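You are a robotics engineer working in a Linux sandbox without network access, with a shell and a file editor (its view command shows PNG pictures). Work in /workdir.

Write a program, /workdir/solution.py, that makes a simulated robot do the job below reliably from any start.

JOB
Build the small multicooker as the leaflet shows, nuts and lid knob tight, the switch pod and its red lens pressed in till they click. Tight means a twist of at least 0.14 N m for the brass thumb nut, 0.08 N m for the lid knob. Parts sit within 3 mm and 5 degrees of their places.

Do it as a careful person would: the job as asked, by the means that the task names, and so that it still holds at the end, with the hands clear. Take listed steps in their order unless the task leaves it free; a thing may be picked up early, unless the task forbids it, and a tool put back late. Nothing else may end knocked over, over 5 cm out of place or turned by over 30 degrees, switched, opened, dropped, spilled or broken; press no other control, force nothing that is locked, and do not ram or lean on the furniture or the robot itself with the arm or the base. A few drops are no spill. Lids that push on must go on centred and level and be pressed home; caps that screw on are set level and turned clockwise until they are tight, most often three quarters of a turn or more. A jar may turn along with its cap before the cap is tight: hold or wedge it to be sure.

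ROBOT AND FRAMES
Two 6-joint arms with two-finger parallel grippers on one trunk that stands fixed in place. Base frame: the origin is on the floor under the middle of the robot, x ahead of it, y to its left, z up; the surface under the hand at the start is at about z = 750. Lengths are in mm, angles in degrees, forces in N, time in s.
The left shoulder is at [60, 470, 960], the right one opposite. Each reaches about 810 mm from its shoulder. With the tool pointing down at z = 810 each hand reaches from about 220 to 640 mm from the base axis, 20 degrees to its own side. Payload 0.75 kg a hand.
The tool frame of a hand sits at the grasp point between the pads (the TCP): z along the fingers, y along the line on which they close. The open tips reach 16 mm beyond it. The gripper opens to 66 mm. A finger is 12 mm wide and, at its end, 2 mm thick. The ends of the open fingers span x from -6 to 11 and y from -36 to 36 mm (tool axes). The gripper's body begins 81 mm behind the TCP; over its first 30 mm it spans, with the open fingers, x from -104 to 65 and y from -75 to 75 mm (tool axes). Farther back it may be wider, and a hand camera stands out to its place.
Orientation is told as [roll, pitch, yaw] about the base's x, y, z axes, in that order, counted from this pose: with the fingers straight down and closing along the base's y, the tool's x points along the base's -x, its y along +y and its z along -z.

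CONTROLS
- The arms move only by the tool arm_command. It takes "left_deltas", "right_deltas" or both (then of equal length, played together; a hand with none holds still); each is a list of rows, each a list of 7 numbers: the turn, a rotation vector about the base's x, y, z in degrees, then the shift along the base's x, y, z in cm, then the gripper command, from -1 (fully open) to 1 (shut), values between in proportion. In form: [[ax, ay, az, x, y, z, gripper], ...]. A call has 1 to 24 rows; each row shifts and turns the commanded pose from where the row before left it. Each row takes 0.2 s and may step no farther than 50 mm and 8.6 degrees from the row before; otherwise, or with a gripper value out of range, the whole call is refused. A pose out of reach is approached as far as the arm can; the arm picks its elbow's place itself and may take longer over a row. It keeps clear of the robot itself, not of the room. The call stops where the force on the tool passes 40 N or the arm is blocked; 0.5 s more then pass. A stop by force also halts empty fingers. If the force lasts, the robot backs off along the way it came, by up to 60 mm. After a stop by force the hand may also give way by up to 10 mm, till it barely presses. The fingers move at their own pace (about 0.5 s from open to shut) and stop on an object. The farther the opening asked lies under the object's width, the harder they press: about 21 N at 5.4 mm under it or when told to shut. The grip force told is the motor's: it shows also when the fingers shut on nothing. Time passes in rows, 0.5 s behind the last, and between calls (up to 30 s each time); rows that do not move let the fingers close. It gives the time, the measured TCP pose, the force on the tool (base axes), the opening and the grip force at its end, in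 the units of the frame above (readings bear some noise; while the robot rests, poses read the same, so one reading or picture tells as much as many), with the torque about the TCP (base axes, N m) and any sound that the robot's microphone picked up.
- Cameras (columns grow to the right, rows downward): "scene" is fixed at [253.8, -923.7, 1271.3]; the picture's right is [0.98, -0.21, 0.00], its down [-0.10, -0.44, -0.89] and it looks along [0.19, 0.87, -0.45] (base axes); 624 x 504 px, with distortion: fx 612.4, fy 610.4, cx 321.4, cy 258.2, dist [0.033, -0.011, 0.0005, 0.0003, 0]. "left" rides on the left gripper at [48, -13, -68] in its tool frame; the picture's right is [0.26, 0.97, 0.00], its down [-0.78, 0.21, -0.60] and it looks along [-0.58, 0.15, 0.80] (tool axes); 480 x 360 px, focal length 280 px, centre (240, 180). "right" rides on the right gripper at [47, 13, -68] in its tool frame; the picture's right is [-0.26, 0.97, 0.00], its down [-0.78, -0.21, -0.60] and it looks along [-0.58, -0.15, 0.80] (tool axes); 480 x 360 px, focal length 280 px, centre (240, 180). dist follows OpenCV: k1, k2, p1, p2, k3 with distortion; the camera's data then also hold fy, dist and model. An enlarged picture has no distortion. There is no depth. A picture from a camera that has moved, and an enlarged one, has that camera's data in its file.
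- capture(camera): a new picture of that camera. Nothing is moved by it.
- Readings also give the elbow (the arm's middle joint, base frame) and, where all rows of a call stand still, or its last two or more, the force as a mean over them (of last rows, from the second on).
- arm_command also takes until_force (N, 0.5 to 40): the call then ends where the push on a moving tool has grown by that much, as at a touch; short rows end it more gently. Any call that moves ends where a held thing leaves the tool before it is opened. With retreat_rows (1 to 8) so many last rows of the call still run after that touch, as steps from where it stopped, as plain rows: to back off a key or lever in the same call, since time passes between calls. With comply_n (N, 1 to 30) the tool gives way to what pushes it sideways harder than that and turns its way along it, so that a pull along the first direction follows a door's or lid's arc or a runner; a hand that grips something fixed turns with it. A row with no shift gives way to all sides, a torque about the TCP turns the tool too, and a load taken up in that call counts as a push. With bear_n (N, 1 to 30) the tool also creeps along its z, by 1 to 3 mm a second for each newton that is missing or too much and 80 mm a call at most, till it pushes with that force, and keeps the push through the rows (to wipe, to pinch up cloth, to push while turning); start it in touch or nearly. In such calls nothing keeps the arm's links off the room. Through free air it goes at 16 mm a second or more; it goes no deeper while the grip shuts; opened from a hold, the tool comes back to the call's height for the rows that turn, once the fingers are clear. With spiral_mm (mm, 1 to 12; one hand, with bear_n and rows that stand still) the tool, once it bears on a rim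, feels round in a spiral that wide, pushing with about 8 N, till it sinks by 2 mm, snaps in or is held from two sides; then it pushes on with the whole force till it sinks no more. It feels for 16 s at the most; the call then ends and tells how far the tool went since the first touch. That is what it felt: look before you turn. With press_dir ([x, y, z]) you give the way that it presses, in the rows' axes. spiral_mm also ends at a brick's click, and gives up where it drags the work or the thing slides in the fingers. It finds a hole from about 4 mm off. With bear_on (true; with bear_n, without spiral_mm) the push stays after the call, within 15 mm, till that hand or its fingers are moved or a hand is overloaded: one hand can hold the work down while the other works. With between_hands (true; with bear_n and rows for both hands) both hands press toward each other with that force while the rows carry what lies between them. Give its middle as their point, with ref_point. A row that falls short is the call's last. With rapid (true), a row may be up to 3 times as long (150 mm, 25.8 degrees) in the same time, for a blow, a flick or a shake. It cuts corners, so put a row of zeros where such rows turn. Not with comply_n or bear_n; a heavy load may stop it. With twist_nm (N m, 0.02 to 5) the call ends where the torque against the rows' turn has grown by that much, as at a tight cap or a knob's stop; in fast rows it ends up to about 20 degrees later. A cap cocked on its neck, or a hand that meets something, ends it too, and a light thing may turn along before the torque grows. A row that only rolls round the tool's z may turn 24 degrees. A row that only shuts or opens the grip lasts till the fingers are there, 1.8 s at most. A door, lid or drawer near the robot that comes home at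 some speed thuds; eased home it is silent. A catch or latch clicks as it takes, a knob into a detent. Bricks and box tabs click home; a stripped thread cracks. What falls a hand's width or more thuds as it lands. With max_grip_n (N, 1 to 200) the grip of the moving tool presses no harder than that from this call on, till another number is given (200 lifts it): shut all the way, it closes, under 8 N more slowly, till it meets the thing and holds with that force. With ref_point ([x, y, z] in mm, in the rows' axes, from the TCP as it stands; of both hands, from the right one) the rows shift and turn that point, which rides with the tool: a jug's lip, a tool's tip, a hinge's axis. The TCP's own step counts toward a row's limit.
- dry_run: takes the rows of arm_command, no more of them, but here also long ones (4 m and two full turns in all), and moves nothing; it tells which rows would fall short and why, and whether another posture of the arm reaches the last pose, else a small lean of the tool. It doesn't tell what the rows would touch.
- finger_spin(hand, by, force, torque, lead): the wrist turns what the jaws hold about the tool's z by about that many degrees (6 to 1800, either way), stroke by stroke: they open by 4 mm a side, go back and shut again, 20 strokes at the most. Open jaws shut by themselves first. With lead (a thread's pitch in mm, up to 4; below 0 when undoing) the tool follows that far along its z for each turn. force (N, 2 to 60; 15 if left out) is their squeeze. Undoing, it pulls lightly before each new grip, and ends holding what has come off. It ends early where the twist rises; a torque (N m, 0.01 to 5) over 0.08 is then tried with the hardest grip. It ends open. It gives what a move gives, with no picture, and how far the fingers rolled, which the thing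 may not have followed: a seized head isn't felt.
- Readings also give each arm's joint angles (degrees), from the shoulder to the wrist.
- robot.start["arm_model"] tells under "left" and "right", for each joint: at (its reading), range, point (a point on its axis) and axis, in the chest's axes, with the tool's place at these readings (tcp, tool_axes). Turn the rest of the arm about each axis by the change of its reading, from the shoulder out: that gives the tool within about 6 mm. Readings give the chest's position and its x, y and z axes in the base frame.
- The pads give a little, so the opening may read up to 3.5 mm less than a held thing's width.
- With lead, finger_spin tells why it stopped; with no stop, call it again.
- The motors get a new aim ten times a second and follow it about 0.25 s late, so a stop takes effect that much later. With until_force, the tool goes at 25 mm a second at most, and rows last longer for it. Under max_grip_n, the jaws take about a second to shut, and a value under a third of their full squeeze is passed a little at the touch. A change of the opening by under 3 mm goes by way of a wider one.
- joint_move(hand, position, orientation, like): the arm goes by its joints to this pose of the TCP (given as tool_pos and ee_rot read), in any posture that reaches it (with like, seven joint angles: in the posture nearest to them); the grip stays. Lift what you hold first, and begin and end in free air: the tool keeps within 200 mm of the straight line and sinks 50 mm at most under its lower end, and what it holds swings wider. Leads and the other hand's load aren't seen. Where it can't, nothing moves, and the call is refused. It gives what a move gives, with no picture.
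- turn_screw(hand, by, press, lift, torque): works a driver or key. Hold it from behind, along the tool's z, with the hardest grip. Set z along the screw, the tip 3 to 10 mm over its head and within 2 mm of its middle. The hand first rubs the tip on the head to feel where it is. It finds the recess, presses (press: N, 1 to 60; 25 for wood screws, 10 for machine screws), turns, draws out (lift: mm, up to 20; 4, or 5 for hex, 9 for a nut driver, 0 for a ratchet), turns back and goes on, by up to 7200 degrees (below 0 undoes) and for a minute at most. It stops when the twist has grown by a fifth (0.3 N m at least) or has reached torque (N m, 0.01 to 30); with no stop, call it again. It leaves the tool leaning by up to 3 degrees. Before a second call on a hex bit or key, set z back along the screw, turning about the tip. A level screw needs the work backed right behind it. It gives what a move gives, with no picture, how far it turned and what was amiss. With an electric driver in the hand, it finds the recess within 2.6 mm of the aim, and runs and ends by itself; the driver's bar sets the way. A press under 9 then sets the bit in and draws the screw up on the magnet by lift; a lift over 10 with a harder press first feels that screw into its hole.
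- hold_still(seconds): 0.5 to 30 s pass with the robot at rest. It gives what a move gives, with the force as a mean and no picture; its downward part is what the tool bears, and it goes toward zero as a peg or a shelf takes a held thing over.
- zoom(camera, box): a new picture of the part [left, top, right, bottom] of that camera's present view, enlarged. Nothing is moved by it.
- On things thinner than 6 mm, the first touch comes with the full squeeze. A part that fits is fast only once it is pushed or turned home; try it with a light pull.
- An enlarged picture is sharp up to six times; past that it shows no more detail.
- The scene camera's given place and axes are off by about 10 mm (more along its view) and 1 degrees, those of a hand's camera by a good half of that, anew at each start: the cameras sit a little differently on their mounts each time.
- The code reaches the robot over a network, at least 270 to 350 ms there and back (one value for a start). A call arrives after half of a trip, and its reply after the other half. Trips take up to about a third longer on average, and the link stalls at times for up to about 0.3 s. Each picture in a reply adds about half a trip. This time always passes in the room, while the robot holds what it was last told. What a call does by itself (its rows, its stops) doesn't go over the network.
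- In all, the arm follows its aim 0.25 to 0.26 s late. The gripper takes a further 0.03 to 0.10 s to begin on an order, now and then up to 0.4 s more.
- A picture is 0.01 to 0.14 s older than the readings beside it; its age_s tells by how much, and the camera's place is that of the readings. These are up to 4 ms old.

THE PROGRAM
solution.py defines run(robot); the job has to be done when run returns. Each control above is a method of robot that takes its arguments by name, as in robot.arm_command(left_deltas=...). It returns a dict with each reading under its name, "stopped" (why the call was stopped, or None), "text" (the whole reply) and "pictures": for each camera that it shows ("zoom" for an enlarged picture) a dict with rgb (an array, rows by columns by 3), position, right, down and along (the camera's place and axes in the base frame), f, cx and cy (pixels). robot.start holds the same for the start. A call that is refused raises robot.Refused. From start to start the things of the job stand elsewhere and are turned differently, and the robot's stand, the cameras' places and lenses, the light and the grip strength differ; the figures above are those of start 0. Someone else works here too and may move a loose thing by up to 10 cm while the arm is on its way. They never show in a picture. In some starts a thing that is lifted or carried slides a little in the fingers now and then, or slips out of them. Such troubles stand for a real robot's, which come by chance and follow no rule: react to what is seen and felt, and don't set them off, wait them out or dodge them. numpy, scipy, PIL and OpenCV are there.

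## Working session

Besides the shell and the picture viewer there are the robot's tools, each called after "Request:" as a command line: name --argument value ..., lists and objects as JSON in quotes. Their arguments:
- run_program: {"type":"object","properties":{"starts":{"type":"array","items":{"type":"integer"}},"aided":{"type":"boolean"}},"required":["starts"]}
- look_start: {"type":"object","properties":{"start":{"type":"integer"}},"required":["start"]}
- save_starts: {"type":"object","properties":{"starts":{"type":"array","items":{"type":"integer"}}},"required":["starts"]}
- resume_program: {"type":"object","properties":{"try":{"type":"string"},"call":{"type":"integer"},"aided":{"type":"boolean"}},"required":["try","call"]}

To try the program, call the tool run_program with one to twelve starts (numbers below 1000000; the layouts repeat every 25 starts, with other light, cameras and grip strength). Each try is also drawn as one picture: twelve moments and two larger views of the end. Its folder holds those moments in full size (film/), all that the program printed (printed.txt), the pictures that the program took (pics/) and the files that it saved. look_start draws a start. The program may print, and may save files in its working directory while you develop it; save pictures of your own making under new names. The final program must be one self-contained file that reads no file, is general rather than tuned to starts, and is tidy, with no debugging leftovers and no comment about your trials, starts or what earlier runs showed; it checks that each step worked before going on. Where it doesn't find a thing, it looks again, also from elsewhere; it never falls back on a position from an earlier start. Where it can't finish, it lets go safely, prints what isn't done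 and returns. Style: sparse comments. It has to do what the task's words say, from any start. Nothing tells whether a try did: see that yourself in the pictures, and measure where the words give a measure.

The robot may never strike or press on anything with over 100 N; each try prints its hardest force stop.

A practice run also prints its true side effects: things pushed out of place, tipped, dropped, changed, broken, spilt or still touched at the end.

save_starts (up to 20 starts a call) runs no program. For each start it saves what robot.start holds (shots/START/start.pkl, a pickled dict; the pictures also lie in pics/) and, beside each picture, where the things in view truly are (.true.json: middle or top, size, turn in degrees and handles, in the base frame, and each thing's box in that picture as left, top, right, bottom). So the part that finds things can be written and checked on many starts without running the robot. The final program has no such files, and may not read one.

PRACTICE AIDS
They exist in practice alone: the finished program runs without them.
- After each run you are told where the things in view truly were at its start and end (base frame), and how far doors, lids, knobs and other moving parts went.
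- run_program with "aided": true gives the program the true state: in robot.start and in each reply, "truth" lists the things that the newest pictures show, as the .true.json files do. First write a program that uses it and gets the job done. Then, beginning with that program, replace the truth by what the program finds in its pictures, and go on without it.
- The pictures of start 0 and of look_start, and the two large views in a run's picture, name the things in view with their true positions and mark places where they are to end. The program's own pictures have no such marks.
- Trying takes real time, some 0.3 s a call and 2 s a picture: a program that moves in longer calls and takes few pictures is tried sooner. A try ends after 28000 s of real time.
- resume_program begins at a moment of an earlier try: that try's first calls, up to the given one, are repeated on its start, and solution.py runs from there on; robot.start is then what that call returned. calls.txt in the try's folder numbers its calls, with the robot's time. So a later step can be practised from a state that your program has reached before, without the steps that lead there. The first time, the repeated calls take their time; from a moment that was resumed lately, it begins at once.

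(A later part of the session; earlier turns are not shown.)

```bash
cd /workdir && cat src/i_skills.py src/h_plan.py
```

```text
# ---------------------------------------------------------------- looking, taking and setting down

# For the left camera: its place, the heading of its sight and its angle from the vertical.
SURVEY = [(290, 420, 1050, 5, 22), (290, 220, 1060, 0, 22), (300, 30, 1040, -10, 28), (500, 150, 1050, 60, 22),
          (560, 480, 1050, -70, 15), (620, 230, 1040, -140, 8), (600, 480, 1050, 130, 8)]
SURVEY_PAIRS = [(0, 2), (1, 1), (2, 0), (3, 4), (5, 6), (4, 3), (6, 5)]


def parking(hand):
    return pose([340, -hand.chain.side * 530, 1010], tool_axes(0))


def demand(condition, complaint):
    if not condition:
        raise Setback(complaint)


class Worker:
    """Moves one arm at a time, finds the parts, takes them and sets them down."""

    def __init__(self, robot):
        self.rig = Rig(robot)
        self.hands, self.world, self.white = self.rig.hands, None, {}

    # ---- moving

    def travel(self, hand, goal):
        for mover, T in [(other, parking(other)) for other in self.hands if other is not hand] + [(hand, goal)]:
            if mover is hand or norm(gap(mover.tool, T)) > 25:
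                mover.drift = np.eye(4)
                stopped = self.rig.follow({mover: route(self.world, mover, T, 30.0 if mover.held else 45.0)})
                demand(not stopped, stopped)

    def line(self, hand, goal, step=12.0, **options):
        stopped = self.rig.line(hand, goal, step, **options)
        demand(not stopped, stopped)

    def settle(self, hand, goal, step, tolerance):
        """Brings the finger tips to where they are at the goal; returns what is left, in the tool's axes."""
        for tries in range(6):
            left = (apply(goal, TIP) - apply(hand.tool, TIP)) @ goal[:3, :3]
            near = np.abs(left * [1, 0.7, 0.9]).max() < tolerance and (tries or norm(gap(hand.tool, goal)[:3]) < 2)
            if near or tries == 5 or (tries > 1 and left[2] > 4):
                return left
            self.line(hand, goal, step)

    # ---- looking

    def view_of(self, hand, picture, camera):
        view, tool = View(picture, camera, self.white[hand]), camera @ inv(self.rig.cal.mount(hand.name))
        if hand.held:
            view.hiders = [(FINGER, tool @ np.diag([1, side, 1, 1]) @ pose(EY * (hand.opening + 1) / 2)) for side in (1, -1)]
        else:
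            for corners in finger_corners(hand.opening, 2.0):
                view.cover(apply(tool, corners))
        return view

    def look(self, hand):
        picture = self.rig.shoot(hand)
        self.rig.locate(hand, picture, learn=hand.held is None)
        return self.view_of(hand, picture, hand.camera)

    def look_closely(self, hand, point, radius):
        """An enlarged view of what lies within the radius of the point."""
        lens = self.rig.robot.start["pictures"][hand.name]
        local, frame = apply(inv(hand.camera), point), np.array(lens["rgb"].shape[1::-1]) / 2
        half = frame * np.clip(radius * lens["f"] / local[2] / frame[1], 1 / 6, 1)
        middle = np.clip(local[:2] / local[2] * lens["f"] + [lens["cx"], lens["cy"]], half, 2 * frame - half)
        picture = self.rig.shoot(hand, np.r_[middle - half, middle + half] if half[0] < frame[0] else None)
        return self.view_of(hand, picture, hand.camera)

    def look_at(self, point, distance, avoid=()):
        """Goes to look at the point; returns the hand and its line of sight."""
        hand, T, sight = vantage(self.world, [hand for hand in self.hands if hand.held is None], point, distance, avoid)
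        hand.width = FULL_OPEN
        self.travel(hand, T)
        return hand, sight

    def survey(self):
        """Calibrates both arms on the mat's grid and finds the mat and all parts."""
        rig, cal, shots = self.rig, self.rig.cal, []
        for lower in (0, 35):
            for pair in SURVEY_PAIRS:
                ways = {}
                for hand, (x, y, z, towards, slant) in zip(self.hands, (SURVEY[k] for k in pair)):
                    side = -hand.chain.side
                    camera = pose([x, side * y, z - lower], rot(2, side * towards) @ rot(1, 180 - slant) @ rot(2, 90))
                    ways[hand] = hand.track(camera @ inv(cal.mount(hand.name)))
                rig.follow(ways)
                shots += [(hand, hand.q, rig.shoot(hand)) for hand in self.hands]
            if min(cal.begin([(hand.name, q, picture) for hand, q, picture in shots]).values()) > 2:
                break
        else:
            raise Setback("the mat's grid does not show")
        rig.follow({hand: hand.track(parking(hand)) for hand in self.hands})
        for hand in self.hands:
            pictures = [picture for h, _, picture in shots if h is hand]
            self.white[hand] = np.median(np.log(4.0 + np.vstack([p["rgb"][mat_pixels(np.float32(p["rgb"]))] for p in pictures])), 0)
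            mount, T = cal.mount(hand.name), np.eye(4)
            fingers = View(dict(pictures[0], rgb=np.uint8(np.median([p["rgb"] for p in pictures], 0))), mount)
            for reach in (6, 3, 1.5):
                fit = refine(OPEN_FINGERS, [fingers], T, np.eye(4), about(spread_of(0.3, 3), T, mount[:3, 3]), reach=reach)
                T = fit.T
            if fit.share > 0.8:
                cal.pin(hand.name, TIP - apply(T, TIP))
        views = []
        for hand, q, picture in shots:
            camera = cal.locate(hand.name, q, picture, False)
            views.append(self.view_of(hand, picture, cal.camera(hand.name, q)[0] if camera is None else camera))
        self.world = World(find_mat(views, cal.x[30:]))
        self.find(self.world.things, views)
        self.world.fence_leaflet()

    def find(self, things, views, near=None):
        """Finds these parts in the views, and takes more where too little shows; first about `near`, if given."""
        world, spots, probed = self.world, self.world.spots(25.0).reshape(-1, 3) + 8 * EZ, []
        for thing in things:
            thing.T = None
        unseen, area, fresh, hunches = np.ones(len(spots), bool), (None, 0.0), list(views), []
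        for _ in range(30):
            for thing in [thing for thing in things if thing.T is None and fresh]:
                stand = thing.kind.name == "paddle" and area[0] is None
                merit, T = detect(world, thing, views, *((world.origin + STAND, 30.0) if stand else area))
                if merit > (0.32 if thing.shape.radius > 30 or area[1] == 25 else 0.45):
                    thing.T = T
                elif merit > 0.15:
                    hunches.append((merit, thing, apply(T, thing.kind.middle)))
            missing = [thing for thing in things if thing.T is None]
            if not missing:
                return
            for view in fresh:
                unseen &= ~(view.shows(spots, world.solids()) & (norm(spots - view.camera[:3, 3]) < 1.5 * view.f))
            hunches = sorted((h for h in hunches if h[1].T is None and all(norm(h[2] - p) > 15 for p in probed)), key=lambda h: -h[0])
            wanted = unseen * (1 + 30 * (norm(spots - near) < 130) if near is not None else 1)
            worth = (norm(spots[:, None] - spots) < 110) @ wanted * unseen
            close = hunches and (hunches[0][0] > 0.3 or worth.max() < 8)
            if not close and not unseen.any():
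                break
            point = hunches[0][2] if close else near if near is not None and not views else spots[worth.argmax()]
            unseen &= norm(spots - point) > 40
            probed.append(point)
            try:
                hand, _ = self.look_at(point, max(190, 3 * hunches[0][1].shape.radius) if close else 290)
            except Setback:
                fresh = []
                continue
            fresh = [self.look(hand)] + ([self.look_closely(hand, point, hunches[0][1].shape.radius + 25)] if close else [])
            views, area = views + fresh, (point, 25 if close else 220)
        raise Setback("the %s cannot be found" % missing[0].kind.name)

    def confirm(self, thing, hand):
        """Measures the part under the hand anew; tells whether it still is where it was thought to be."""
        before, shape, others = thing.T, thing.shape, self.world.solids([thing])
        views = [self.look(hand)]
        if shape.radius > 60:
            spread = about(spread_of([0.6, 0.6, 1.5], [2.5, 2.5, 1]), before, apply(hand.tool, TIP))
            fit = snap(shape, views, before, spread, others, 4.0)
            found = fit.share > 0.42
        else:
            views.append(self.look_closely(hand, thing.middle, shape.radius + 12))
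            merit, fit = search(self.world, thing.kind, views, np.r_[thing.middle[:2], self.world.floor(thing.middle)], others, before)
            found = merit > 0.33
        if not found:
            self.find([thing], views[:1], thing.middle)
            return False
        thing.T = thing.kind.matched(fit.T, before)
        return norm(gap(before, thing.T) / [8, 8, 8, 8, 8, 4]) < 1

    def size_up(self, hand, views, others):
        """Measures how the part sits in the hand."""
        shape, tool, pivot = hand.held.shape, hand.tool, apply(hand.tool, TIP - 3 * EZ)
        before = tool @ hand.hold

        def fitted(T, loose):
            spread = about(spread_of(np.array([1.2, 2.5, 1.2]) * loose, np.array([1.0, 0.4, 1.0]) * loose, tool[:3, :3]), T, pivot)
            return snap(shape, views, T, spread, others, 1.5 + shape.radius / 30)

        fit = fitted(before, 1)
        if fit.share < 0.6:
            offsets = np.array(list(itertools.product(np.arange(-9, 10, 1.5), [0], np.arange(-6, 13, 1.5)))) @ tool[:3, :3].T
            Ts = [nudged(before, np.r_[tool[:3, :3] @ [a, b, 0], 0, 0, 0], pivot)
                  for a in ((-6, -3, 0, 3, 6) if shape.radius > 60 else (0,)) for b in range(-30, 31, 5)]
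            scores = np.array([evidence(shape, views, T, offsets, 1.0) for T in Ts])
            fits = [fitted(shifted(Ts[k], offsets[scores[k].argmax()]), 2) for k in np.argsort(-scores.max(1))[:3]]
            fit = max([fit] + fits, key=lambda f: f.share - 0.05 * (f is not fit))
        demand(fit.share > 0.33, "the %s does not show in the hand" % hand.held.kind.name)
        hand.hold = inv(tool) @ fit.T
        return fit

    # ---- handling

    def pick(self, thing, move):
        """Takes the part, unless it has moved; tells whether it did."""
        hand, grip = move.hand, move.grip
        hand.width = grip.opening
        self.travel(hand, hover(thing.T @ grip.T))
        if not self.confirm(thing, hand):
            return False
        goal = thing.T @ grip.T
        self.settle(hand, hover(goal, 0.3), 20.0, 2.5)
        left = self.settle(hand, goal, 8.0, 1.0)
        demand(norm(left) < 3, "the fingers do not get round the %s" % thing.kind.name)
        self.rig.set_fingers(hand, 0)
        demand(grip.width - 6 < hand.opening < grip.width + 3, "the fingers missed the %s" % thing.kind.name)
        hand.held, hand.grip = thing, grip
        hand.hold = shifted(inv(grip.T), left * [1, 0, 1])
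        return True

    def release(self, hand):
        thing, tool = hand.held, hand.tool
        thing.T = tool @ hand.hold
        self.rig.set_fingers(hand, hand.grip.opening, slack=True)
        hand.held = None
        self.line(hand, hover(tool, 0.25), 6.0, rest=0, touching=True)
        self.line(hand, hover(tool), 20.0)

    def lay(self, thing, move):
        """Sets the held part down on the table."""
        hand = move.hand
        self.travel(hand, shifted(move.goal, 14 * EZ) @ inv(hand.hold))
        self.size_up(hand, [self.look_closely(hand, apply(hand.tool @ hand.hold, thing.kind.middle), thing.shape.radius + 12)],
                     self.world.solids([thing]))
        goal = thing.kind.matched(move.goal, hand.tool @ hand.hold)
        self.line(hand, shifted(goal, 6 * EZ) @ inv(hand.hold), 8.0, rest=0)
        self.line(hand, shifted(goal, -1.2 * EZ) @ inv(hand.hold), 3.0, touching=True)
        self.release(hand)
        thing.T = goal


# ---------------------------------------------------------------- planning

class Setback(Exception):
    """Something did not work out, and may be tried again."""


def hover(T, share=1.0):
    """Where the tool waits before it goes to the pose T."""
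    return shifted(T, share * (15 * EZ - 45 * T[..., :3, 2]))


def arm_balls(hand, T, balls):
    """The balls that ride on the tool at the poses T, and those of the forearm."""
    elbow, wrist = (p[..., None, :] for p in hand.chain.links(hand.readings_for(T))[3:5])
    forearm = wrist + np.linspace(0.15, 1, 6)[:, None] * (elbow - wrist)
    centres = np.concatenate([apply(T, balls[..., :3]), forearm], -2)
    radii = np.concatenate([balls[..., 3:], np.full(balls.shape[:-2] + (6, 1), 38.0)], -2)
    return np.concatenate([centres, np.broadcast_to(radii, centres.shape[:-1] + (1,))], -1)


def carried_balls(hand):
    balls = hand_balls(max(hand.width, hand.opening))
    if hand.held is None:
        return balls
    load = hand.held.kind.balls
    return np.r_[balls, np.c_[apply(hand.hold, load[:, :3]), load[:, 3]]]


def strain(hand, T):
    """How awkward the tool poses T are for the arm: infinite where it cannot take them."""
    q = hand.readings_for(T)
    beyond = np.maximum(np.maximum([-120, -80, 50, 0, 30, -90] - q, q - [120, 58, 150, 0, 110, 90]), 0)
    cost = np.sum((beyond / [30, 6, 16, 60, 12, 35]) ** 2, -1)
    return np.where(np.all((q > JOINT_LOW + 0.5) & (q < JOINT_HIGH - 0.5), -1), cost, np.inf)


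def route(world, hand, goal, step):
    """Joint readings that lead up, across and down to the goal, no higher than need be."""
    start, balls, skip = hand.tool, carried_balls(hand), [hand.held]

    def leg(T, q, pace, straight=True):
        return np.clip(hand.track(T, q, pace, straight), JOINT_LOW, JOINT_HIGH)

    def room(way, balls):
        return world.room(arm_balls(hand, hand.tool_at(way), balls), skip, within=15.0).min()

    best = -np.inf, None
    for height in np.arange(max(start[2, 3], goal[2, 3]), 1150, 20.0):
        above = [shifted(T, EZ * (height - T[2, 3])) for T in (start, goal)]
        up = leg(above[0], hand.q, step)
        for straight in (True, False)[hand.held is None:]:
            across = np.r_[up[-1:], leg(above[1], up[-1], 15.0, straight)]
            least = room(across, balls) if np.abs(np.diff(across, axis=0)).max() < 20 else -np.inf
            if least > best[0]:
                across = leg(above[1], up[-1], step, straight)
                best = least, np.r_[up, up[-1:], across, across[-1:], leg(goal, across[-1], min(step, 30.0))]
        if best[0] > 12:
            break
    if best[0] < 2:
        raise Setback("there is no free way for the %s arm" % hand.name)
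    return best[1]


def vantage(world, hands, point, distance, avoid=()):
    """The hand and the tool pose for a look at the point, along another line than those in `avoid`."""
    R = tool_axes(np.arange(0, 360, 20.0)[:, None], np.arange(-36, 37, 9.0)).reshape(-1, 3, 3)
    options = []
    for hand, far in itertools.product(hands, (1, 1.25, 1.6)):
        mount = hand.rig.cal.mount(hand.name)
        sight = R @ mount[:3, :3] @ unit(np.array([0, -0.15, 1]))
        T = pose(point - far * distance * sight - R @ mount[:3, 3], R)
        cost = strain(hand, T) + ((np.degrees(np.arccos(-sight[:, 2])) - 18) / 14) ** 2 + 8 * (far - 1)
        cost += norm(hand.readings_for(T) - hand.q) / 150 + sum(4 * np.exp((sight @ line - 1) * 12) for line in avoid)
        options += [(cost[k], hand, T[k], sight[k]) for k in np.nonzero(cost < np.inf)[0]]
    for _, hand, T, sight in sorted(options, key=lambda o: o[0]):
        if world.room(arm_balls(hand, T, hand_balls(FULL_OPEN)), within=25.0).min() > 20:
            return hand, T, sight
    raise Setback("a place cannot be looked at")


class Move:
    """One way to carry a part: the hand, its grip (a pose in the part's frame) and the pose that the part gets."""

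    def __init__(self, hand, grip, goal, final):
        self.hand, self.grip, self.goal, self.final = hand, grip, goal, final


class Planner:
    """Finds how to get a part to a pose, setting it down on the way where the grip or the hand has to change."""
    DETOUR = 6.0

    def __init__(self, world, hands, thing, kept):
        self.world, self.hands, self.thing, self.kind, self.kept = world, hands, thing, thing.kind, kept
        self.ignored = [thing]
        self.holder = next((hand for hand in hands if hand.held is thing), None)
        self.grips = thing.kind.grips + ([Grip(inv(self.holder.hold), self.holder.grip.width)] if self.holder else [])
        self.poses = np.array([grip.T for grip in self.grips])
        self.balls = np.array([hand_balls(grip.opening) for grip in self.grips])

    def crowding(self, hand, T, index):
        """What it costs that other things are near as the hand goes to the poses T with these grips."""
        room = np.full(len(T), 12.0)
        for poses in (T, hover(T, 0.25), hover(T, 0.6), hover(T), shifted(T, 25 * EZ)):
            for live in np.array_split(np.nonzero(room > 0.7)[0], len(T) // 300 + 1):
                if len(live):
                    balls = arm_balls(hand, poses[live], self.balls[index[live]])
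                    room[live] = np.minimum(room[live], self.world.room(balls, self.ignored, within=5.0).min(1))
        return np.where((room > 0.7) & hand.reaches(hover(T)), (np.maximum(4.5 - room, 0) / 2) ** 2, np.inf)

    def options(self, T, shifts=np.zeros((1, 3)), checked=True, lean=28.0):
        """For the part at T moved by each shift: the cost of each hand and grip, and the look-alike turn to go with it."""
        tools = T @ self.kind.alike[:, None] @ self.poses
        lowest = (np.einsum("sgk,gnk->sgn", tools[..., 2, :3], self.balls[..., :3]) - self.balls[..., 3]).min(2) + tools[..., 2, 3]
        ground = TABLE_Z if checked else apply(T, self.kind.hull)[:, 2].min()
        turn, index = np.nonzero((lowest > ground + 0.7) & (tools[..., 2, 2] < 0.05) & (np.abs(tools[..., 2, 1]) < 0.55))
        tools = tools[turn, index]
        own = np.array([grip.cost for grip in self.grips])[index] + ((180 - tilt_of(tools)) / lean) ** 2 + 25 * tools[:, 2, 1] ** 2
        cost = np.full((len(shifts), len(self.hands), len(self.kind.alike), len(self.grips)), np.inf, np.float32)
        for h, hand in enumerate(self.hands if len(tools) else ()):
            found = own + strain(hand, shifted(tools, shifts[:, None]))
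            live = np.nonzero(found[0] < np.inf)[0]
            if checked and len(live):
                found[0, live] += self.crowding(hand, tools[live], index[live])
            cost[:, h, turn, index] = found
        return cost.min(2), cost.argmin(2)

    def first(self):
        """The options for taking the part from where it is."""
        if self.holder is None:
            return [a[0] for a in self.options(self.thing.T)]
        cost = np.full((len(self.hands), len(self.grips)), np.inf)
        cost[self.hands.index(self.holder), -1] = 0
        return cost, np.zeros(cost.shape, int)

    def blockers(self):
        """The loose things that keep every hand from the part, and the outline of the room that the hand then needs."""
        thing = self.thing
        near = [t for t in self.world.things if t is not thing and t.T is not None and not t.built
                and norm(t.middle - thing.middle) < t.shape.radius + 200]
        near.sort(key=lambda t: t.shape.radius)
        self.ignored = [thing] + near
        if self.options(thing.T)[0].min() == np.inf:
            raise Setback("no hand can get at the %s" % thing.kind.name)
        for other in near[::-1]:
            self.ignored.remove(other)
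            if self.options(thing.T)[0].min() == np.inf:
                self.ignored.append(other)
        cost, turn = (a[0] for a in self.options(thing.T))
        h, g = np.unravel_index(cost.argmin(), cost.shape)
        T = thing.T @ self.kind.alike[turn[h, g]] @ self.poses[g]
        balls = arm_balls(self.hands[h], T, self.balls[g])[:-4]
        return self.ignored[1:], np.vstack([balls[:, :3] + (balls[:, 3:] + 5) * out for out in ring_points(1, 0, 8)])

    def stages(self, rests):
        """Free places on the table: the part's poses there, their costs, and the options at each."""
        world, kind, found = self.world, self.kind, []
        space, spots = world.open_space([self.thing], self.kept), world.spots(10.0).reshape(-1, 3)
        spots = spots[np.min([norm((spots - hand.chain.shoulder)[:, :2]) for hand in self.hands], 0) < 680]
        square = (spots[:, :2] // 60) @ [1, 100]
        for rest, yaw in ((rest, yaw) for rest in rests for yaw in kind.headings(rest, 30)):
            T = shifted(world.laid(kind, rot(2, yaw) @ rest, world.origin), -world.origin)
            outline = apply(T, kind.hull) * [1, 1, 0]
            outline = outline[cv2.convexHull(np.float32(outline[:, :2]), returnPoints=False)[:, 0]]
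            outline = np.vstack([outline[::len(outline) // 24 + 1] * k for k in np.linspace(0, 1, int(kind.shape.radius / 18) + 2)])
            free = space(spots[:, None] + outline).min(1)
            level = np.where(world.inset(spots) > 0, world.inset(spots[:, None] + 0.8 * outline).min(1),
                             -world.inset(spots[:, None] + outline).max(1)) > 8
            price = np.where(level & (free > 12), (np.maximum(45 - free, 0) / 20) ** 2 + 0.5 * (spots[:, 2] < MAT_Z), np.inf)
            order = np.argsort(price)[:np.sum(price < np.inf)]
            chosen = order[np.unique(square[order], return_index=True)[1]]
            if len(chosen):
                cost, turn = self.options(shifted(T, spots[chosen[0]]), spots[chosen] - spots[chosen[0]], False)
                found += zip(shifted(T, spots[chosen]), price[chosen], cost, turn)
        return found

    def plan(self, goal, screwed=False, aside=False):
        """The first move toward the goal; with `aside`, one that ends on the table."""
        last, last_turn = (a[0] for a in self.options(goal, checked=not aside, lean=15.0))
        if screwed:
            last[:, 1:] = np.inf
        first, first_turn = self.first

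        def move(h, g, T, turn, final):
            before = self.kind.alike[first_turn[h, g]]
            grip = Grip(before @ self.poses[g], self.grips[g].width)
            return Move(self.hands[h], grip, T @ self.kind.alike[turn[h, g]] @ inv(before), final)

        direct = first + last + (np.inf if aside else 0)
        least, best = direct.min(), move(*np.unravel_index(direct.argmin(), direct.shape), goal, last_turn, True)
        upright = [] if self.kind.name == "paddle" else self.kind.rests[:1]
        for rests in (upright, upright + [R for R in self.kind.rests if abs(R[2, 2]) < 0.1]):
            if least > self.DETOUR + first.min() + last.min() + 2 and (rests is upright or least == np.inf):
                found = self.detour(self.stages(rests), first, last, least)
                if found:
                    least, best = found[0], move(*found[1:], False)
        if least == np.inf:
            raise Setback("no hand can take the %s to its place" % self.kind.name)
        return best

    def detour(self, stages, first, last, limit):
        """The cheapest way over the stages, if under the limit: its cost, then hand, grip, pose and turns of its first move."""
        if not stages:
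            return None
        poses, price, cost, turn = (np.array(column) for column in zip(*stages))
        checked = set()
        for _ in range(40):
            ahead, chain = last, []
            for _ in range(3):
                onward = (cost + ahead).reshape(len(cost), -1)
                landing = cost + (onward.min(1) + price + self.DETOUR)[:, None, None]
                chain.append((landing.argmin(0), landing.min(0) < last, onward.argmin(1)))
                ahead = np.minimum(last, landing.min(0))
            total = first + landing.min(0)
            if not total.min() < limit:
                return None
            h, g = held = np.unravel_index(total.argmin(), total.shape)
            used = []
            for stage, staged, onward in chain[::-1]:
                if used and not staged[held]:
                    break
                used.append(stage[held])
                held = np.unravel_index(onward[used[-1]], total.shape)
            if checked.issuperset(used):
                return total.min(), h, g, poses[used[0]], turn[used[0]]
            for k in set(used) - checked:
                cost[k], turn[k] = (a[0] for a in self.options(poses[k]))
                checked.add(k)
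        return None


def swept_gap(points, start, sites):
    """How far each point stays from the base as it slides from the pose `start` to each of the sites."""
    gaps = []
    for centre, radius in (([0, 0, 0], 87), ([-108, 0, 0], 38)):
        a, run = apply(start, centre)[:2], (apply(sites, [centre])[:, :, :2] - apply(start, centre)[:2])
        share = np.clip(np.sum((points[:, :2] - a) * run, -1) / (np.sum(run * run, -1) + 1e-9), 0, 1)
        gaps.append(norm(points[:, :2] - a - share[..., None] * run) - radius)
    return np.minimum(*gaps)


def in_the_way(thing, start, sites):
    """For each site, whether the thing would hinder the base on its way there or the cooker's growth."""
    points = apply(thing.T, thing.kind.hull[::len(thing.kind.hull) // 40 + 1])
    early = thing.kind.name in ("spring", "spacer", "plate", "nut", "thermostat")
    moving = norm(sites[:, :3, 3] - start[:3, 3]) > 5
    near = norm(points[:, :2] - sites[:, None, :2, 3]).min(1) < (0 if early else 100 if thing.kind.name == "shell" else 122)
    return near | (moving & (swept_gap(points, start, sites).min(1) < 8))


def choose_site(world, hands):
    """A pose for the base in which one arm reaches the posts and the lid's knob with its tool upright."""
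    start = world.all("base")[0].T
    steps = np.array(list(itertools.product(range(-90, 61, 10), range(-345, 346, 15), range(-24, 25, 12))), float)
    sites = pose(start[:3, 3] + steps * [1, 1, 0], rot(2, steps[:, 2]) @ start[:3, :3])
    tools = pose(apply(sites, [(*post, 66) for post in POSTS] + [(0, 0, 180)]), tool_axes(0))
    elbows = [hand.readings_for(tools)[..., 2].min(1) for hand in hands]
    cost = np.min([np.where(e > 34, (np.maximum(60 - e, 0) / 9) ** 2, np.inf) for e in elbows], 0)
    cost += norm(steps[:, :2]) / 100 + (steps[:, 2] / 24) ** 2 + 2 * steps.any(1)
    cost[(world.inset(sites[:, :3, 3]) < 95) | (world.inset(apply(sites, [(-108, 0, 0)])[:, 0]) < 5)] = np.inf
    sites, cost = sites[cost < np.inf], cost[cost < np.inf]
    fixtures = FIXTURES.points[::20] + world.origin
    cost[swept_gap(fixtures, start, sites).min(1) < 8] += 100
    for thing in world.things:
        if thing.kind.name == "paddle":
            cost += (np.maximum(200 - norm((sites[:, :3, 3] - thing.middle)[:, :2]), 0) / 25) ** 2
        elif thing.kind.name != "base":
            cost += in_the_way(thing, start, sites) * (1.5 + (thing.shape.radius / 35) ** 2 + 10 * (thing.kind.name == "shell"))
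    return sites[cost.argmin()]
```

```bash
cd /workdir && cat src/e_rig.py src/f_parts.py
```

```text
# ---------------------------------------------------------------- the arms

PLAY = np.array([0.26, 0.73, 0.48, 0.12, 0.1, 0.33])
SAG = np.array([0, 0.17, 0.115, 0, 0, 0])
NOISE = np.array([0.12, 0.2, 0.3, 0.35, 0.5, 0.4])
FULL_OPEN = 66.0


class Hand:
    """One arm. Poses given to it and told by it are true ones, not readings.

    `aim` is where the joints would come to rest but for their friction, which acts like play.
    """

    def __init__(self, rig, name):
        self.rig, self.name = rig, name
        self.chain = rig.cal.chains[name]
        self.read(rig.robot.start)
        self.aim, self.lessons = self.q, 0
        self.drift = np.eye(4)
        self.width = FULL_OPEN
        self.held = self.hold = self.grip = None

    def read(self, reply):
        roll, pitch, yaw = reply[self.name + "_ee_rot"]
        told = pose(reply[self.name + "_tool_pos"], rot(2, yaw) @ rot(1, pitch) @ rot(0, roll) @ rot(1, 180))
        angles = np.delete(reply[self.name + "_joint angles"], 2)
        T, trust = self.chain.forward(angles), np.array([1, 1, 1, 0.1, 0.1, 0.1])
        J = self.chain.jacobian(angles, T[:3, 3])[0]
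        self.q = angles + np.linalg.solve(J.T * trust @ J + np.eye(6), J.T * trust @ gap(T, told))
        self.opening = reply[self.name + "_opening"]
        self.force = np.array(reply.get(self.name + "_mean force", reply[self.name + "_contact_force"]))
        self.spin, self.twist = self.chain.side * self.q[5], -T[:3, 2] @ reply[self.name + "_wrist_torque"]

    def tool_at(self, q):
        return self.drift @ self.chain.forward(q + self.rig.cal.joint_errors(self.name, q.reshape(-1, 6)[-1]))

    @property
    def tool(self):
        return self.tool_at(self.q)

    @property
    def camera(self):
        return self.tool @ self.rig.cal.mount(self.name)

    def readings_for(self, T):
        """The joint readings at which the tool truly has the poses T."""
        q = self.chain.inverse(inv(self.drift) @ T)
        return q - self.rig.cal.joint_errors(self.name, q.reshape(-1, 6)[-1])

    def reaches(self, T, spare=0.0):
        q = self.readings_for(T)
        return np.all((q > JOINT_LOW + spare) & (q < JOINT_HIGH - spare), axis=-1)

    def track(self, goal, start=None, step=45.0, straight=False):
        """Joint readings, one for each row, from `start` to the true pose `goal`."""
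        q0 = self.q if start is None else start
        share = np.linspace(0, 1, 25)[:, None]
        if straight:
            origin = self.tool_at(q0)
            whole = gap(origin, goal) * share
            turns = Rotation.from_rotvec(whole[:, :3], degrees=True).as_matrix()
            way = self.readings_for(pose(origin[:3, 3] + whole[:, 3:], turns @ origin[:3, :3]))
            way += (1 - share) * (q0 - way[0])
        else:
            way = q0 + share * (self.readings_for(goal) - q0)
        poses = self.chain.forward(way)
        turns = Rotation.from_matrix(poses[1:, :3, :3] @ np.swapaxes(poses[:-1, :3, :3], 1, 2)).magnitude()
        cost = np.maximum(norm(np.diff(poses[:, :3, 3], axis=0)) / step, np.degrees(turns) / min(7.2, 1 + step / 3))
        cost = np.r_[0, np.cumsum(cost + 1e-6)]
        marks = np.linspace(0, cost[-1], int(np.ceil(cost[-1])) + 1)[1:]
        return np.stack([np.interp(marks, cost, way[:, j]) for j in range(6)], -1)

    def steadied(self, way, point):
        """The way with those of the big joints at rest that would hardly turn; the others keep `point` on course."""
        still = np.r_[np.abs(way - self.q).max(0)[:3] < [0.13, 0.2, 0.12], [False] * 3]
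        J = self.chain.jacobian(way[-1], point)[0] * np.array([0.8, 0.8, 0.8, 1, 1, 0.6])[:, None]
        skipped = (way - self.q) * still
        return way - skipped + skipped @ (np.linalg.pinv(J * ~still) @ J).T

    def command(self, aim):
        return self.chain.forward(aim - SAG * self.chain.jacobian(aim, EZ)[1])

    def rows_for(self, way):
        """Rows that lead the joints along `way`, each joint's play being taken up as it turns."""
        aim, at, rows = self.aim, self.q, []
        last = self.command(aim)
        for q in way:
            moved = np.abs(q - at) > 0.03
            aim, at = np.where(moved, q + PLAY * np.sign(q - at), aim), np.where(moved, q, at)
            step = gap(last, self.command(aim))
            parts = int(max(norm(step[:3]) / 8.5, norm(step[3:]) / 49.5)) + 1
            rows += [self.row(step / parts)] * parts
            last = nudged(last, step)
        return rows, aim, at

    def row(self, step=np.zeros(6)):
        return [float(v) for v in (*step[:3], *step[3:] / 10, 1 - 2 * self.width / FULL_OPEN)]


class Rig:
    """The robot: moves the hands and takes pictures."""

    def __init__(self, robot):
        self.robot = robot
        model = robot.start["arm_model"]
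        chest = np.round(robot.start["chest position"])
        self.cal = Calibration({name: Chain(side, chest + model[name]["point"][1])
                                for name, side in (("left", -1), ("right", 1))})
        self.hands = [Hand(self, name) for name in ("left", "right")]
        self.reply, self.snaps = robot.start, 0

    def take(self, reply):
        self.reply = reply
        heard = " ".join(line for line in reply["text"].splitlines() if line.startswith("heard"))
        self.snaps += heard.count("snap") + heard.count("click") - heard.count("pop")
        for hand in self.hands:
            if hand.name + "_tool_pos" in reply:
                hand.read(reply)
        return reply

    def send(self, rows, **options):
        """Plays the rows of each hand; returns why that was cut short, or None."""
        count = max(len(r) for r in rows.values())
        rows = {hand: r + [hand.row()] * (count - len(r)) for hand, r in rows.items()}
        for first in range(0, count, 24):
            self.take(self.robot.arm_command(**{hand.name + "_deltas": r[first:first + 24] for hand, r in rows.items()},
                                             **options))
            if self.reply["stopped"]:
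                for hand in rows:
                    hand.aim, hand.lessons = hand.q, 0
                return self.reply["stopped"]
        return None

    def follow(self, ways, rest=1, touching=False, **options):
        """Leads each hand along its joint readings; unless it may be touching something, learns from where it ends."""
        plans = {hand: hand.rows_for(way) for hand, way in ways.items()}
        stopped = self.send({hand: plan[0] + [hand.row()] * rest for hand, plan in plans.items()}, **options)
        for hand, (_, aim, at) in plans.items():
            if not stopped:
                hand.lessons += not touching
                gain, miss = max(0.15, 1 / (hand.lessons + 0.3)), np.clip(hand.q - at, -1.5, 1.5)
                lesson = gain * miss + 0.8 * (1 - gain) * (miss - np.clip(miss, -NOISE, NOISE))
                hand.aim = aim if touching else aim + lesson * (np.abs(aim - hand.aim) > 0.01)
        return stopped

    def line(self, hand, goal, step=12.0, point=None, **options):
        way = hand.track(goal, step=step, straight=True)
        return self.follow({hand: hand.steadied(way, apply(goal, 12 * EZ) if point is None else point)}, **options)

    def roll(self, hand, to, pace, **options):
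        """Turns the last joint alone, clockwise toward greater angles."""
        by = to - hand.chain.side * hand.aim[5]
        count = int(abs(by) / pace) + 1
        stopped = self.send({hand: [hand.row(np.r_[hand.command(hand.aim)[:3, 2] * by / count, 0, 0, 0])] * count}, **options)
        if not stopped:
            hand.aim = np.r_[(hand.aim if hand.held else hand.q)[:5], hand.chain.side * to]
        return stopped

    def set_fingers(self, hand, width, slack=False):
        """Sets the opening; with `slack`, first takes all strain out of the arm."""
        rows = []
        if slack:
            rows, hand.aim = [hand.row(gap(hand.command(hand.aim), hand.command(hand.q)))], hand.q
        hand.width = float(np.clip(width, 0, FULL_OPEN))
        return self.send({hand: rows + [hand.row()]})

    def shoot(self, hand, box=None):
        if box is None:
            return self.take(self.robot.capture(camera=hand.name))["pictures"][hand.name]
        return self.take(self.robot.zoom(camera=hand.name, box=[float(v) for v in box]))["pictures"]["zoom"]

    def locate(self, hand, picture, learn=True):
        """Corrects the hand's pose by the grid in the picture; tells whether that could be done."""
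        camera = self.cal.locate(hand.name, hand.q, picture, learn)
        if camera is not None:
            hand.drift = camera @ inv(self.cal.camera(hand.name, hand.q)[0])
        return camera is not None


# ---------------------------------------------------------------- the parts
# Each shape stands on z = 0 as it does in the cooker; the pod's side is toward -x.

POSTS = [rot(2, a)[:2, 0] * 66.0 for a in (0, 120, 240)]


def mirrored(points):
    return [(x, side * y, z) for x, y, z in points for side in (1, -1)]


BASE = Shape(
    Turned(GREEN, [(77.0, 3.9), (86.0, 3.9, 1), (86.0, 19.9, 1), (78.8, 19.9), (78.8, 25.9), (77.0, 25.9)]),
    Turned(STEEL, [(0, 0), (60, 0), (60, 3.9), (77.0, 3.9), (77.0, 20.0), (15.5, 20.0), (15.5, 25.0), (13.6, 25.0), (13.6, 20.0), (0, 20.0)]),
    *[Turned(STEEL, [(0, 20.0), (3, 20.0), (3, 45.8), (1.8, 47.0), (0, 47.0)], at) for at in POSTS],
    *walls(GREEN, (-125.6, -90.4), (-28.6, 28.6), (11.1, 21.1), 1.9),
    box(GREEN, (-128.2, -80), (-31.2, 31.2), (4.7, 11.1)),
    Block(GREEN, mirrored([(x, y, z) for x in (-86.5, -78.9) for y, z in ((14.8, 18.9), (14.8, 22.9), (12.0, 27.0))])))
SPACER = Shape(Turned(PALE, [(4.6, 0), (7.95, 0), (7.95, 14), (4.6, 14), (3.6, 13), (3.6, 1)]))
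SPRING = Shape(Turned(STEEL, [(9.7, 0), (11.9, 0), (11.9, 15.8), (9.7, 15.8)]))
PLATE = Shape(
    Turned(STEEL, [(19.3, 0), (50.0, 0, 2), (50.0, 14.0, 1), (19.3, 14.0, 0.8)]),
    *[Turned(STEEL, [(3.8, 0), (9.2, 0), (9.2, 5.0), (3.8, 5.0)], at) for at in POSTS],
    *[box(STEEL, (46, 61), (-7.7, 7.7), (0, 4.9), turn) for turn in (0, 120, 240)])
NUT = Shape(Turned(BRASS, [(4.3, 0), (9.1, 0), (9.85, 2.5), (9.85, 15.5), (9.1, 18), (4.3, 18), (3.3, 17.4), (3.3, 0.6)]))
THERMOSTAT = Shape(Turned(BRASS, [(0, 12.0), (16.0, 12.0), (16.0, 23.0, 1), (0, 23.0)]),
                   Turned(DARK, [(0, 0), (6.3, 0), (7.8, 1.5), (7.8, 12.0), (0, 12.0)]))
SHELL = Shape(
    Turned(PALE, [(80.2, 0), (83.3, 0), (83.3, 80.3), (80.2, 80.3)]),
    Turned(GREEN, [(73.7, 80.3), (84.1, 80.3), (84.1, 88), (73.7, 88)]),
    *walls(GREEN, (-21.6, 21.6), (86.4, 115.8), (31.5, 46.5), 2), box(GREEN, (-21.6, 21.6), (81, 115.8), (28.5, 31.5)),
    *walls(GREEN, (-31.3, 31.3), (-109.4, -88.3), (31.5, 46.5), 2), box(GREEN, (-31.3, 31.3), (-109.4, -81), (28.5, 31.5)))
POD = Shape(box(PALE, (-14.0, 14.0), (-25.0, 25.0), (0, 39.5)),
            Turned(PALE, [(8.2, 39.5), (10.0, 39.5), (10.0, 45.5), (8.2, 45.5)]),
            box(GREEN, (-20.9, -14.0), (-11.7, 11.7), (18.0, 23.0)))
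LENS = Shape(Turned(RED, [(0, 0), (7.0, 0, 0.6), (7.0, 16.0), (6.0, 18.5), (3.5, 20.4), (0, 21)]))
POT = Shape(Turned(DARK, [(0, 0), (38.0, 0), (52.0, 10), (62.0, 25), (68.0, 45), (71.7, 76), (68.7, 76), (65.2, 45),
                          (59.5, 26), (50, 12), (37, 3), (0, 3)]))
LID = Shape(Turned(STEEL, [(0, 0), (66.0, 0), (66.0, 6.0), (75.5, 6.1), (75.5, 7.5), (56, 13.5), (33, 18.0), (11.1, 19.7),
                           (11.1, 31.7), (3, 31.7), (3, 40), (2, 41), (0, 41)]))
KNOB = Shape(Turned(GREEN, [(3.3, 0), (11.0, 0), (11.0, 13.0), (16.8, 13.0), (16.8, 22.9), (15.0, 25), (0, 25), (0, 10), (3.3, 10)]))
CUP = Shape(*walls(STEEL, (-18, 18), (-12, 12), (2, 36), 2.0), box(STEEL, (-18, 18), (-12, 12), (0, 2)))
HOLDER = Shape(*walls(PINK, (-28, 28), (-8, 8), (2, 46), 2.0), box(PINK, (-28, 28), (-8, 8), (0, 2)))
PADDLE = Shape(
    Block(PALE, mirrored([(s * x, 3.1, z) for s in (1, -1) for x, z in ((17, 0), (23, 8), (23, 45), (8, 68))])),
    Block(PALE, mirrored([(s * x, 4, z) for s in (1, -1) for x, z in ((8, 68), (10, 125), (8.3, 130.7), (3, 134.7))])))

# The mat and what is fixed on it, about the place where the base is laid out.
MAT_LOW, MAT_HIGH = np.array([-175.5, -441.0]), np.array([183.5, 441.0])
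MAT = Shape(box(BLUE, *zip(MAT_LOW, MAT_HIGH), (-12, 0)))
STAND = np.array([149.0, 0, 0])
FIXTURES = Shape(
    Turned(WOOD, [(10.0, 0), (15.0, 0), (15.0, 14.0), (10.0, 14.0)], (-73.0, 172.0)),
    *[Turned(WOOD, [(0, 0), (2.5, 0), (2.5, 12.0), (0, 12.0)], (-135.0, y)) for y in (142.0, 190.0, 238.0)],
    *walls(WOOD, (141.0, 159.0), (-28.0, 28.0), (0, 25.0), 4.0))


# ---------------------------------------------------------------- the hand, in the tool's frame

TIP = np.array([2.7, 0, 16.0])
BLADE = np.array([(-2.3, 0, 16), (7.7, 0, 16), (-2.3, 1.5, 16), (7.7, 1.5, 16), (17.2, 22, -30), (-18, 22, -30),
                  (22.3, 6.7, -55), (-26.5, 6.7, -55), (22.3, 27, -55), (-26.5, 27, -55)])
KNUCKLE = np.array([(x, y, z) for x, z in ((16, -33), (30, -42), (33, -58), (0, -58)) for y in (5, 28)], float)


def finger_corners(opening, grown=0.0, pieces=(BLADE, KNUCKLE)):
    return [(p + grown * np.sign(p - p[:4].mean(0) + EZ) + EY * opening / 2) * [1, side, 1]
            for p in pieces for side in (1, -1)]


OPEN_FINGERS = Shape(*[Block(DARK, corners, False) for corners in finger_corners(FULL_OPEN, pieces=[BLADE])])
FINGER = Shape(*[Block(DARK, corners) for corners in finger_corners(0, 1.2)[::2]])


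def finger_balls():
    balls = []
    for z in (15, 12, 8, 3, -4, -13, -25, -38, -52, -66):
        back = 16 - z
        radius = min(0.8 + 0.17 * back, 11)
        low, high = -2.3 - 0.34 * min(back, 70) + radius, 7.7 + 0.21 * back + 8 * (z < -30) - radius
        balls += [(x, s * (0.095 * back + radius), z, radius + 0.06 * back) for x in np.linspace(low, high, 3) for s in (1, -1)]
    return np.array(balls)


FINGER_BALLS = finger_balls()
BODY_BALLS = np.array(
    [(-2, y, -88, 30) for y in range(-56, 57, 28)] + [(51, y, -79, 19) for y in (-13, 13)]
    + [(30, 0, -88, 24), (-5, 0, -120, 40), (-3, 0, -160, 38), (0, 0, -200, 40)]
    + [(x, y, z, 22) for x, z in ((-98, -111), (-77, -121), (-52, -124)) for y in (-11, 11)], float)


def hand_balls(opening):
    """Balls (x, y, z, radius) that cover the hand with some room to spare."""
    return np.r_[FINGER_BALLS + np.sign(FINGER_BALLS) * [0, opening / 2, 0, 0], BODY_BALLS]


# ---------------------------------------------------------------- how parts rest and are held

SPARE = 9.0


class Grip:
    """The tool's pose in a part's frame, the width between the fingers there and what speaks against it."""

    def __init__(self, T, width, cost=0.0):
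        self.T, self.width, self.cost = T, width, cost
        self.opening = min(width + SPARE, FULL_OPEN)


LEANS = np.arange(-90, 90.1, 7.5)


def pinches(point, width, yaws=(0,), leans=LEANS, beyond=3.0, cost=0.0, frame=np.eye(3)):
    """Grips whose finger tips reach `beyond` the point."""
    return [Grip(pose(point - R @ (TIP - beyond * EZ), R), width, cost)
            for yaw in yaws for lean in leans for R in [frame @ tool_axes(yaw, lean)]]


def rim_pinches(radius, z, width, beyond, slope=0.0, around=360):
    """Grips across a rim, their tips sloping inward by `slope`."""
    return [grip for a in range(0, around, 15) for grip in pinches(
        rot(2, a) @ [radius, 0, z], width, (90, 270), np.arange(-45, 61, 7.5), beyond, frame=rot(2, a) @ rot(1, slope))]


def screw_pinch(z, width):
    """The upright grip that has the part on the wrist's axis and the finger tips at this height."""
    return [Grip(pose([0, 0, z + TIP[2]], tool_axes(0)), width)]


def end_pinches(height):
    return pinches(EZ * height / 2, height, leans=(0,), cost=2.0, frame=rot(0, 90))


class Kind:
    """A sort of part: its shape, the poses in which it looks alike, the ways it can rest and be held."""

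    def __init__(self, name, shape, turns, grips, rests=(), reversible=False):
        self.name, self.shape, self.turns, self.reversible = name, shape, turns, reversible
        self.round, self.middle = turns == 24, EZ * shape.centre
        self.alike = pose((0, 0, 0), rot(2, np.arange(turns) * 360 / turns))
        if reversible:
            self.alike = np.r_[self.alike, self.alike @ pose(2 * self.middle, rot(0, 180))]
        self.rests, self.sway = [np.eye(3)] + list(rests), 1.5 if name == "paddle" else 0.4
        self.candidates = grips
        self.hull = shape.points[ConvexHull(shape.points).vertices]
        points = shape.points[::len(shape.points) // 200 + 1]
        self.balls = np.c_[points, np.full(len(points), np.clip(shape.radius / 15, 1, 6))]

    def grips(self):
        """Those grips which the open hand can take without touching the part."""
        def free(grip):
            balls = np.vstack([hand_balls(grip.opening) - [0, 0, back, 0] for back in (0, 10, 25)])
            return np.all(self.shape.distance(apply(grip.T, balls[:, :3]), 45) > balls[:, 3])
        return [grip for grip in self.candidates if free(grip)]

    def matched(self, T, like):
        """Of the poses that look the same as T, the one turned most like `like`."""
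        Ts = T @ self.alike
        T = Ts[np.einsum("nij,ij->n", Ts[:, :3, :3], like[:3, :3]).argmax()]
        M = T[:3, :3].T @ like[:3, :3]
        return T @ pose(R=rot(2, self.round * np.degrees(np.arctan2(M[1, 0] - M[0, 1], M[0, 0] + M[1, 1]))))

    def headings(self, rest, step):
        """The turns about the vertical that make it look different when it rests in this way."""
        if abs(rest[2, 2]) > 0.99:
            return np.zeros(1) if self.round else np.arange(0, 360 / self.turns, step)
        return np.arange(0, 180 if self.reversible else 360, step)


LYING, ON_EDGE, UPENDED = rot(0, 90), rot(1, 90), rot(0, 180)
QUARTERS = (0, 90, 180, 270)
KINDS = {kind.name: kind for kind in (
    Kind("base", BASE, 1, pinches([-108, 0, 15.6], 57.2, (0, 180), np.arange(-30, 46, 7.5), 1.5)),
    Kind("shell", SHELL, 1, rim_pinches(78.9, 82, 10.4, 14, -1.5)),
    Kind("pot", POT, 24, rim_pinches(69.4, 69, 3.0, 5, 12, 15), [UPENDED]),
    Kind("lid", LID, 24, pinches([0, 0, 26.5], 22.2)),
    Kind("plate", PLATE, 3, rim_pinches(34.6, 9, 30.7, 3.5, around=120)),
    Kind("paddle", PADDLE, 2, pinches([0, 0, 118.0], 8, beyond=6) + pinches([0, 0, 118.0], 19.5, (90,), beyond=5, cost=0.5)
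         + pinches([0, 0, 120.0], 20.5, (79, 101), beyond=6, cost=2)
         + pinches([0, 0, 120.0], 21, (68, 112), beyond=7, cost=4) + pinches([0, 0, 120.0], 21, (60, 120), beyond=8, cost=7), [LYING]),
    Kind("holder", HOLDER, 2, pinches([0, 0, 38.0], 16, beyond=4) + pinches([0, 0, 36.0], 56, (90,), beyond=4)
         + pinches([0, 0, 25.0], 56, (90,), cost=1), [LYING, ON_EDGE, UPENDED]),
    Kind("pod", POD, 1, pinches([0, 0, 30.0], 50, (0, 180), beyond=5) + pinches([0, 0, 34.0], 28, (90, 270), beyond=5, cost=0.5)
         + pinches([0, 0, 34.0], 33, (70, 110, 250, 290), cost=8) + pinches([0, 0, 34.0], 55, (-18, 18, 162, 198), cost=8),
         [ON_EDGE.T, LYING, LYING.T, ON_EDGE]),
    Kind("cup", CUP, 2, pinches([0, 0, 28.0], 24, beyond=4) + pinches([0, 0, 28.0], 36, (90,), beyond=4)
         + pinches([0, 0, 20.0], 24, cost=1) + pinches([0, 0, 20.0], 36, (90,), cost=1), [LYING, ON_EDGE, UPENDED]),
    Kind("knob", KNOB, 24, screw_pinch(13.5, 33.6) + pinches([0, 0, 18.0], 33.6, leans=np.arange(-180, 180, 7.5)), [UPENDED, LYING, rot(0, 66)]),
    Kind("thermostat", THERMOSTAT, 24, pinches([0, 0, 19.0], 32, beyond=2.5)
         + pinches([0, 0, 17.5], 32, leans=np.arange(-180, 180, 7.5), cost=1), [UPENDED, rot(0, 53), LYING]),
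    Kind("nut", NUT, 24, screw_pinch(10.5, 19.6) + pinches([0, 0, 13.0], 19.6) + pinches([0, 0, 9.0], 19.6, cost=1) + end_pinches(18), [LYING], True),
    Kind("lens", LENS, 24, pinches([0, 0, 14.0], 14, beyond=2.5) + pinches([0, 0, 10.0], 14, leans=np.arange(-180, 180, 7.5), cost=1),
         [LYING]),
    Kind("spring", SPRING, 24, pinches([0, 0, 11.0], 23.6) + pinches([0, 0, 12.5], 23.6, beyond=2, cost=0.5)
         + end_pinches(16), [LYING], True),
    Kind("spacer", SPACER, 24, pinches([0, 0, 8.0], 16, beyond=2.5) + end_pinches(14), [LYING], True))}
COUNTS = {name: 3 if name in ("nut", "spacer") else 1 for name in KINDS}
```

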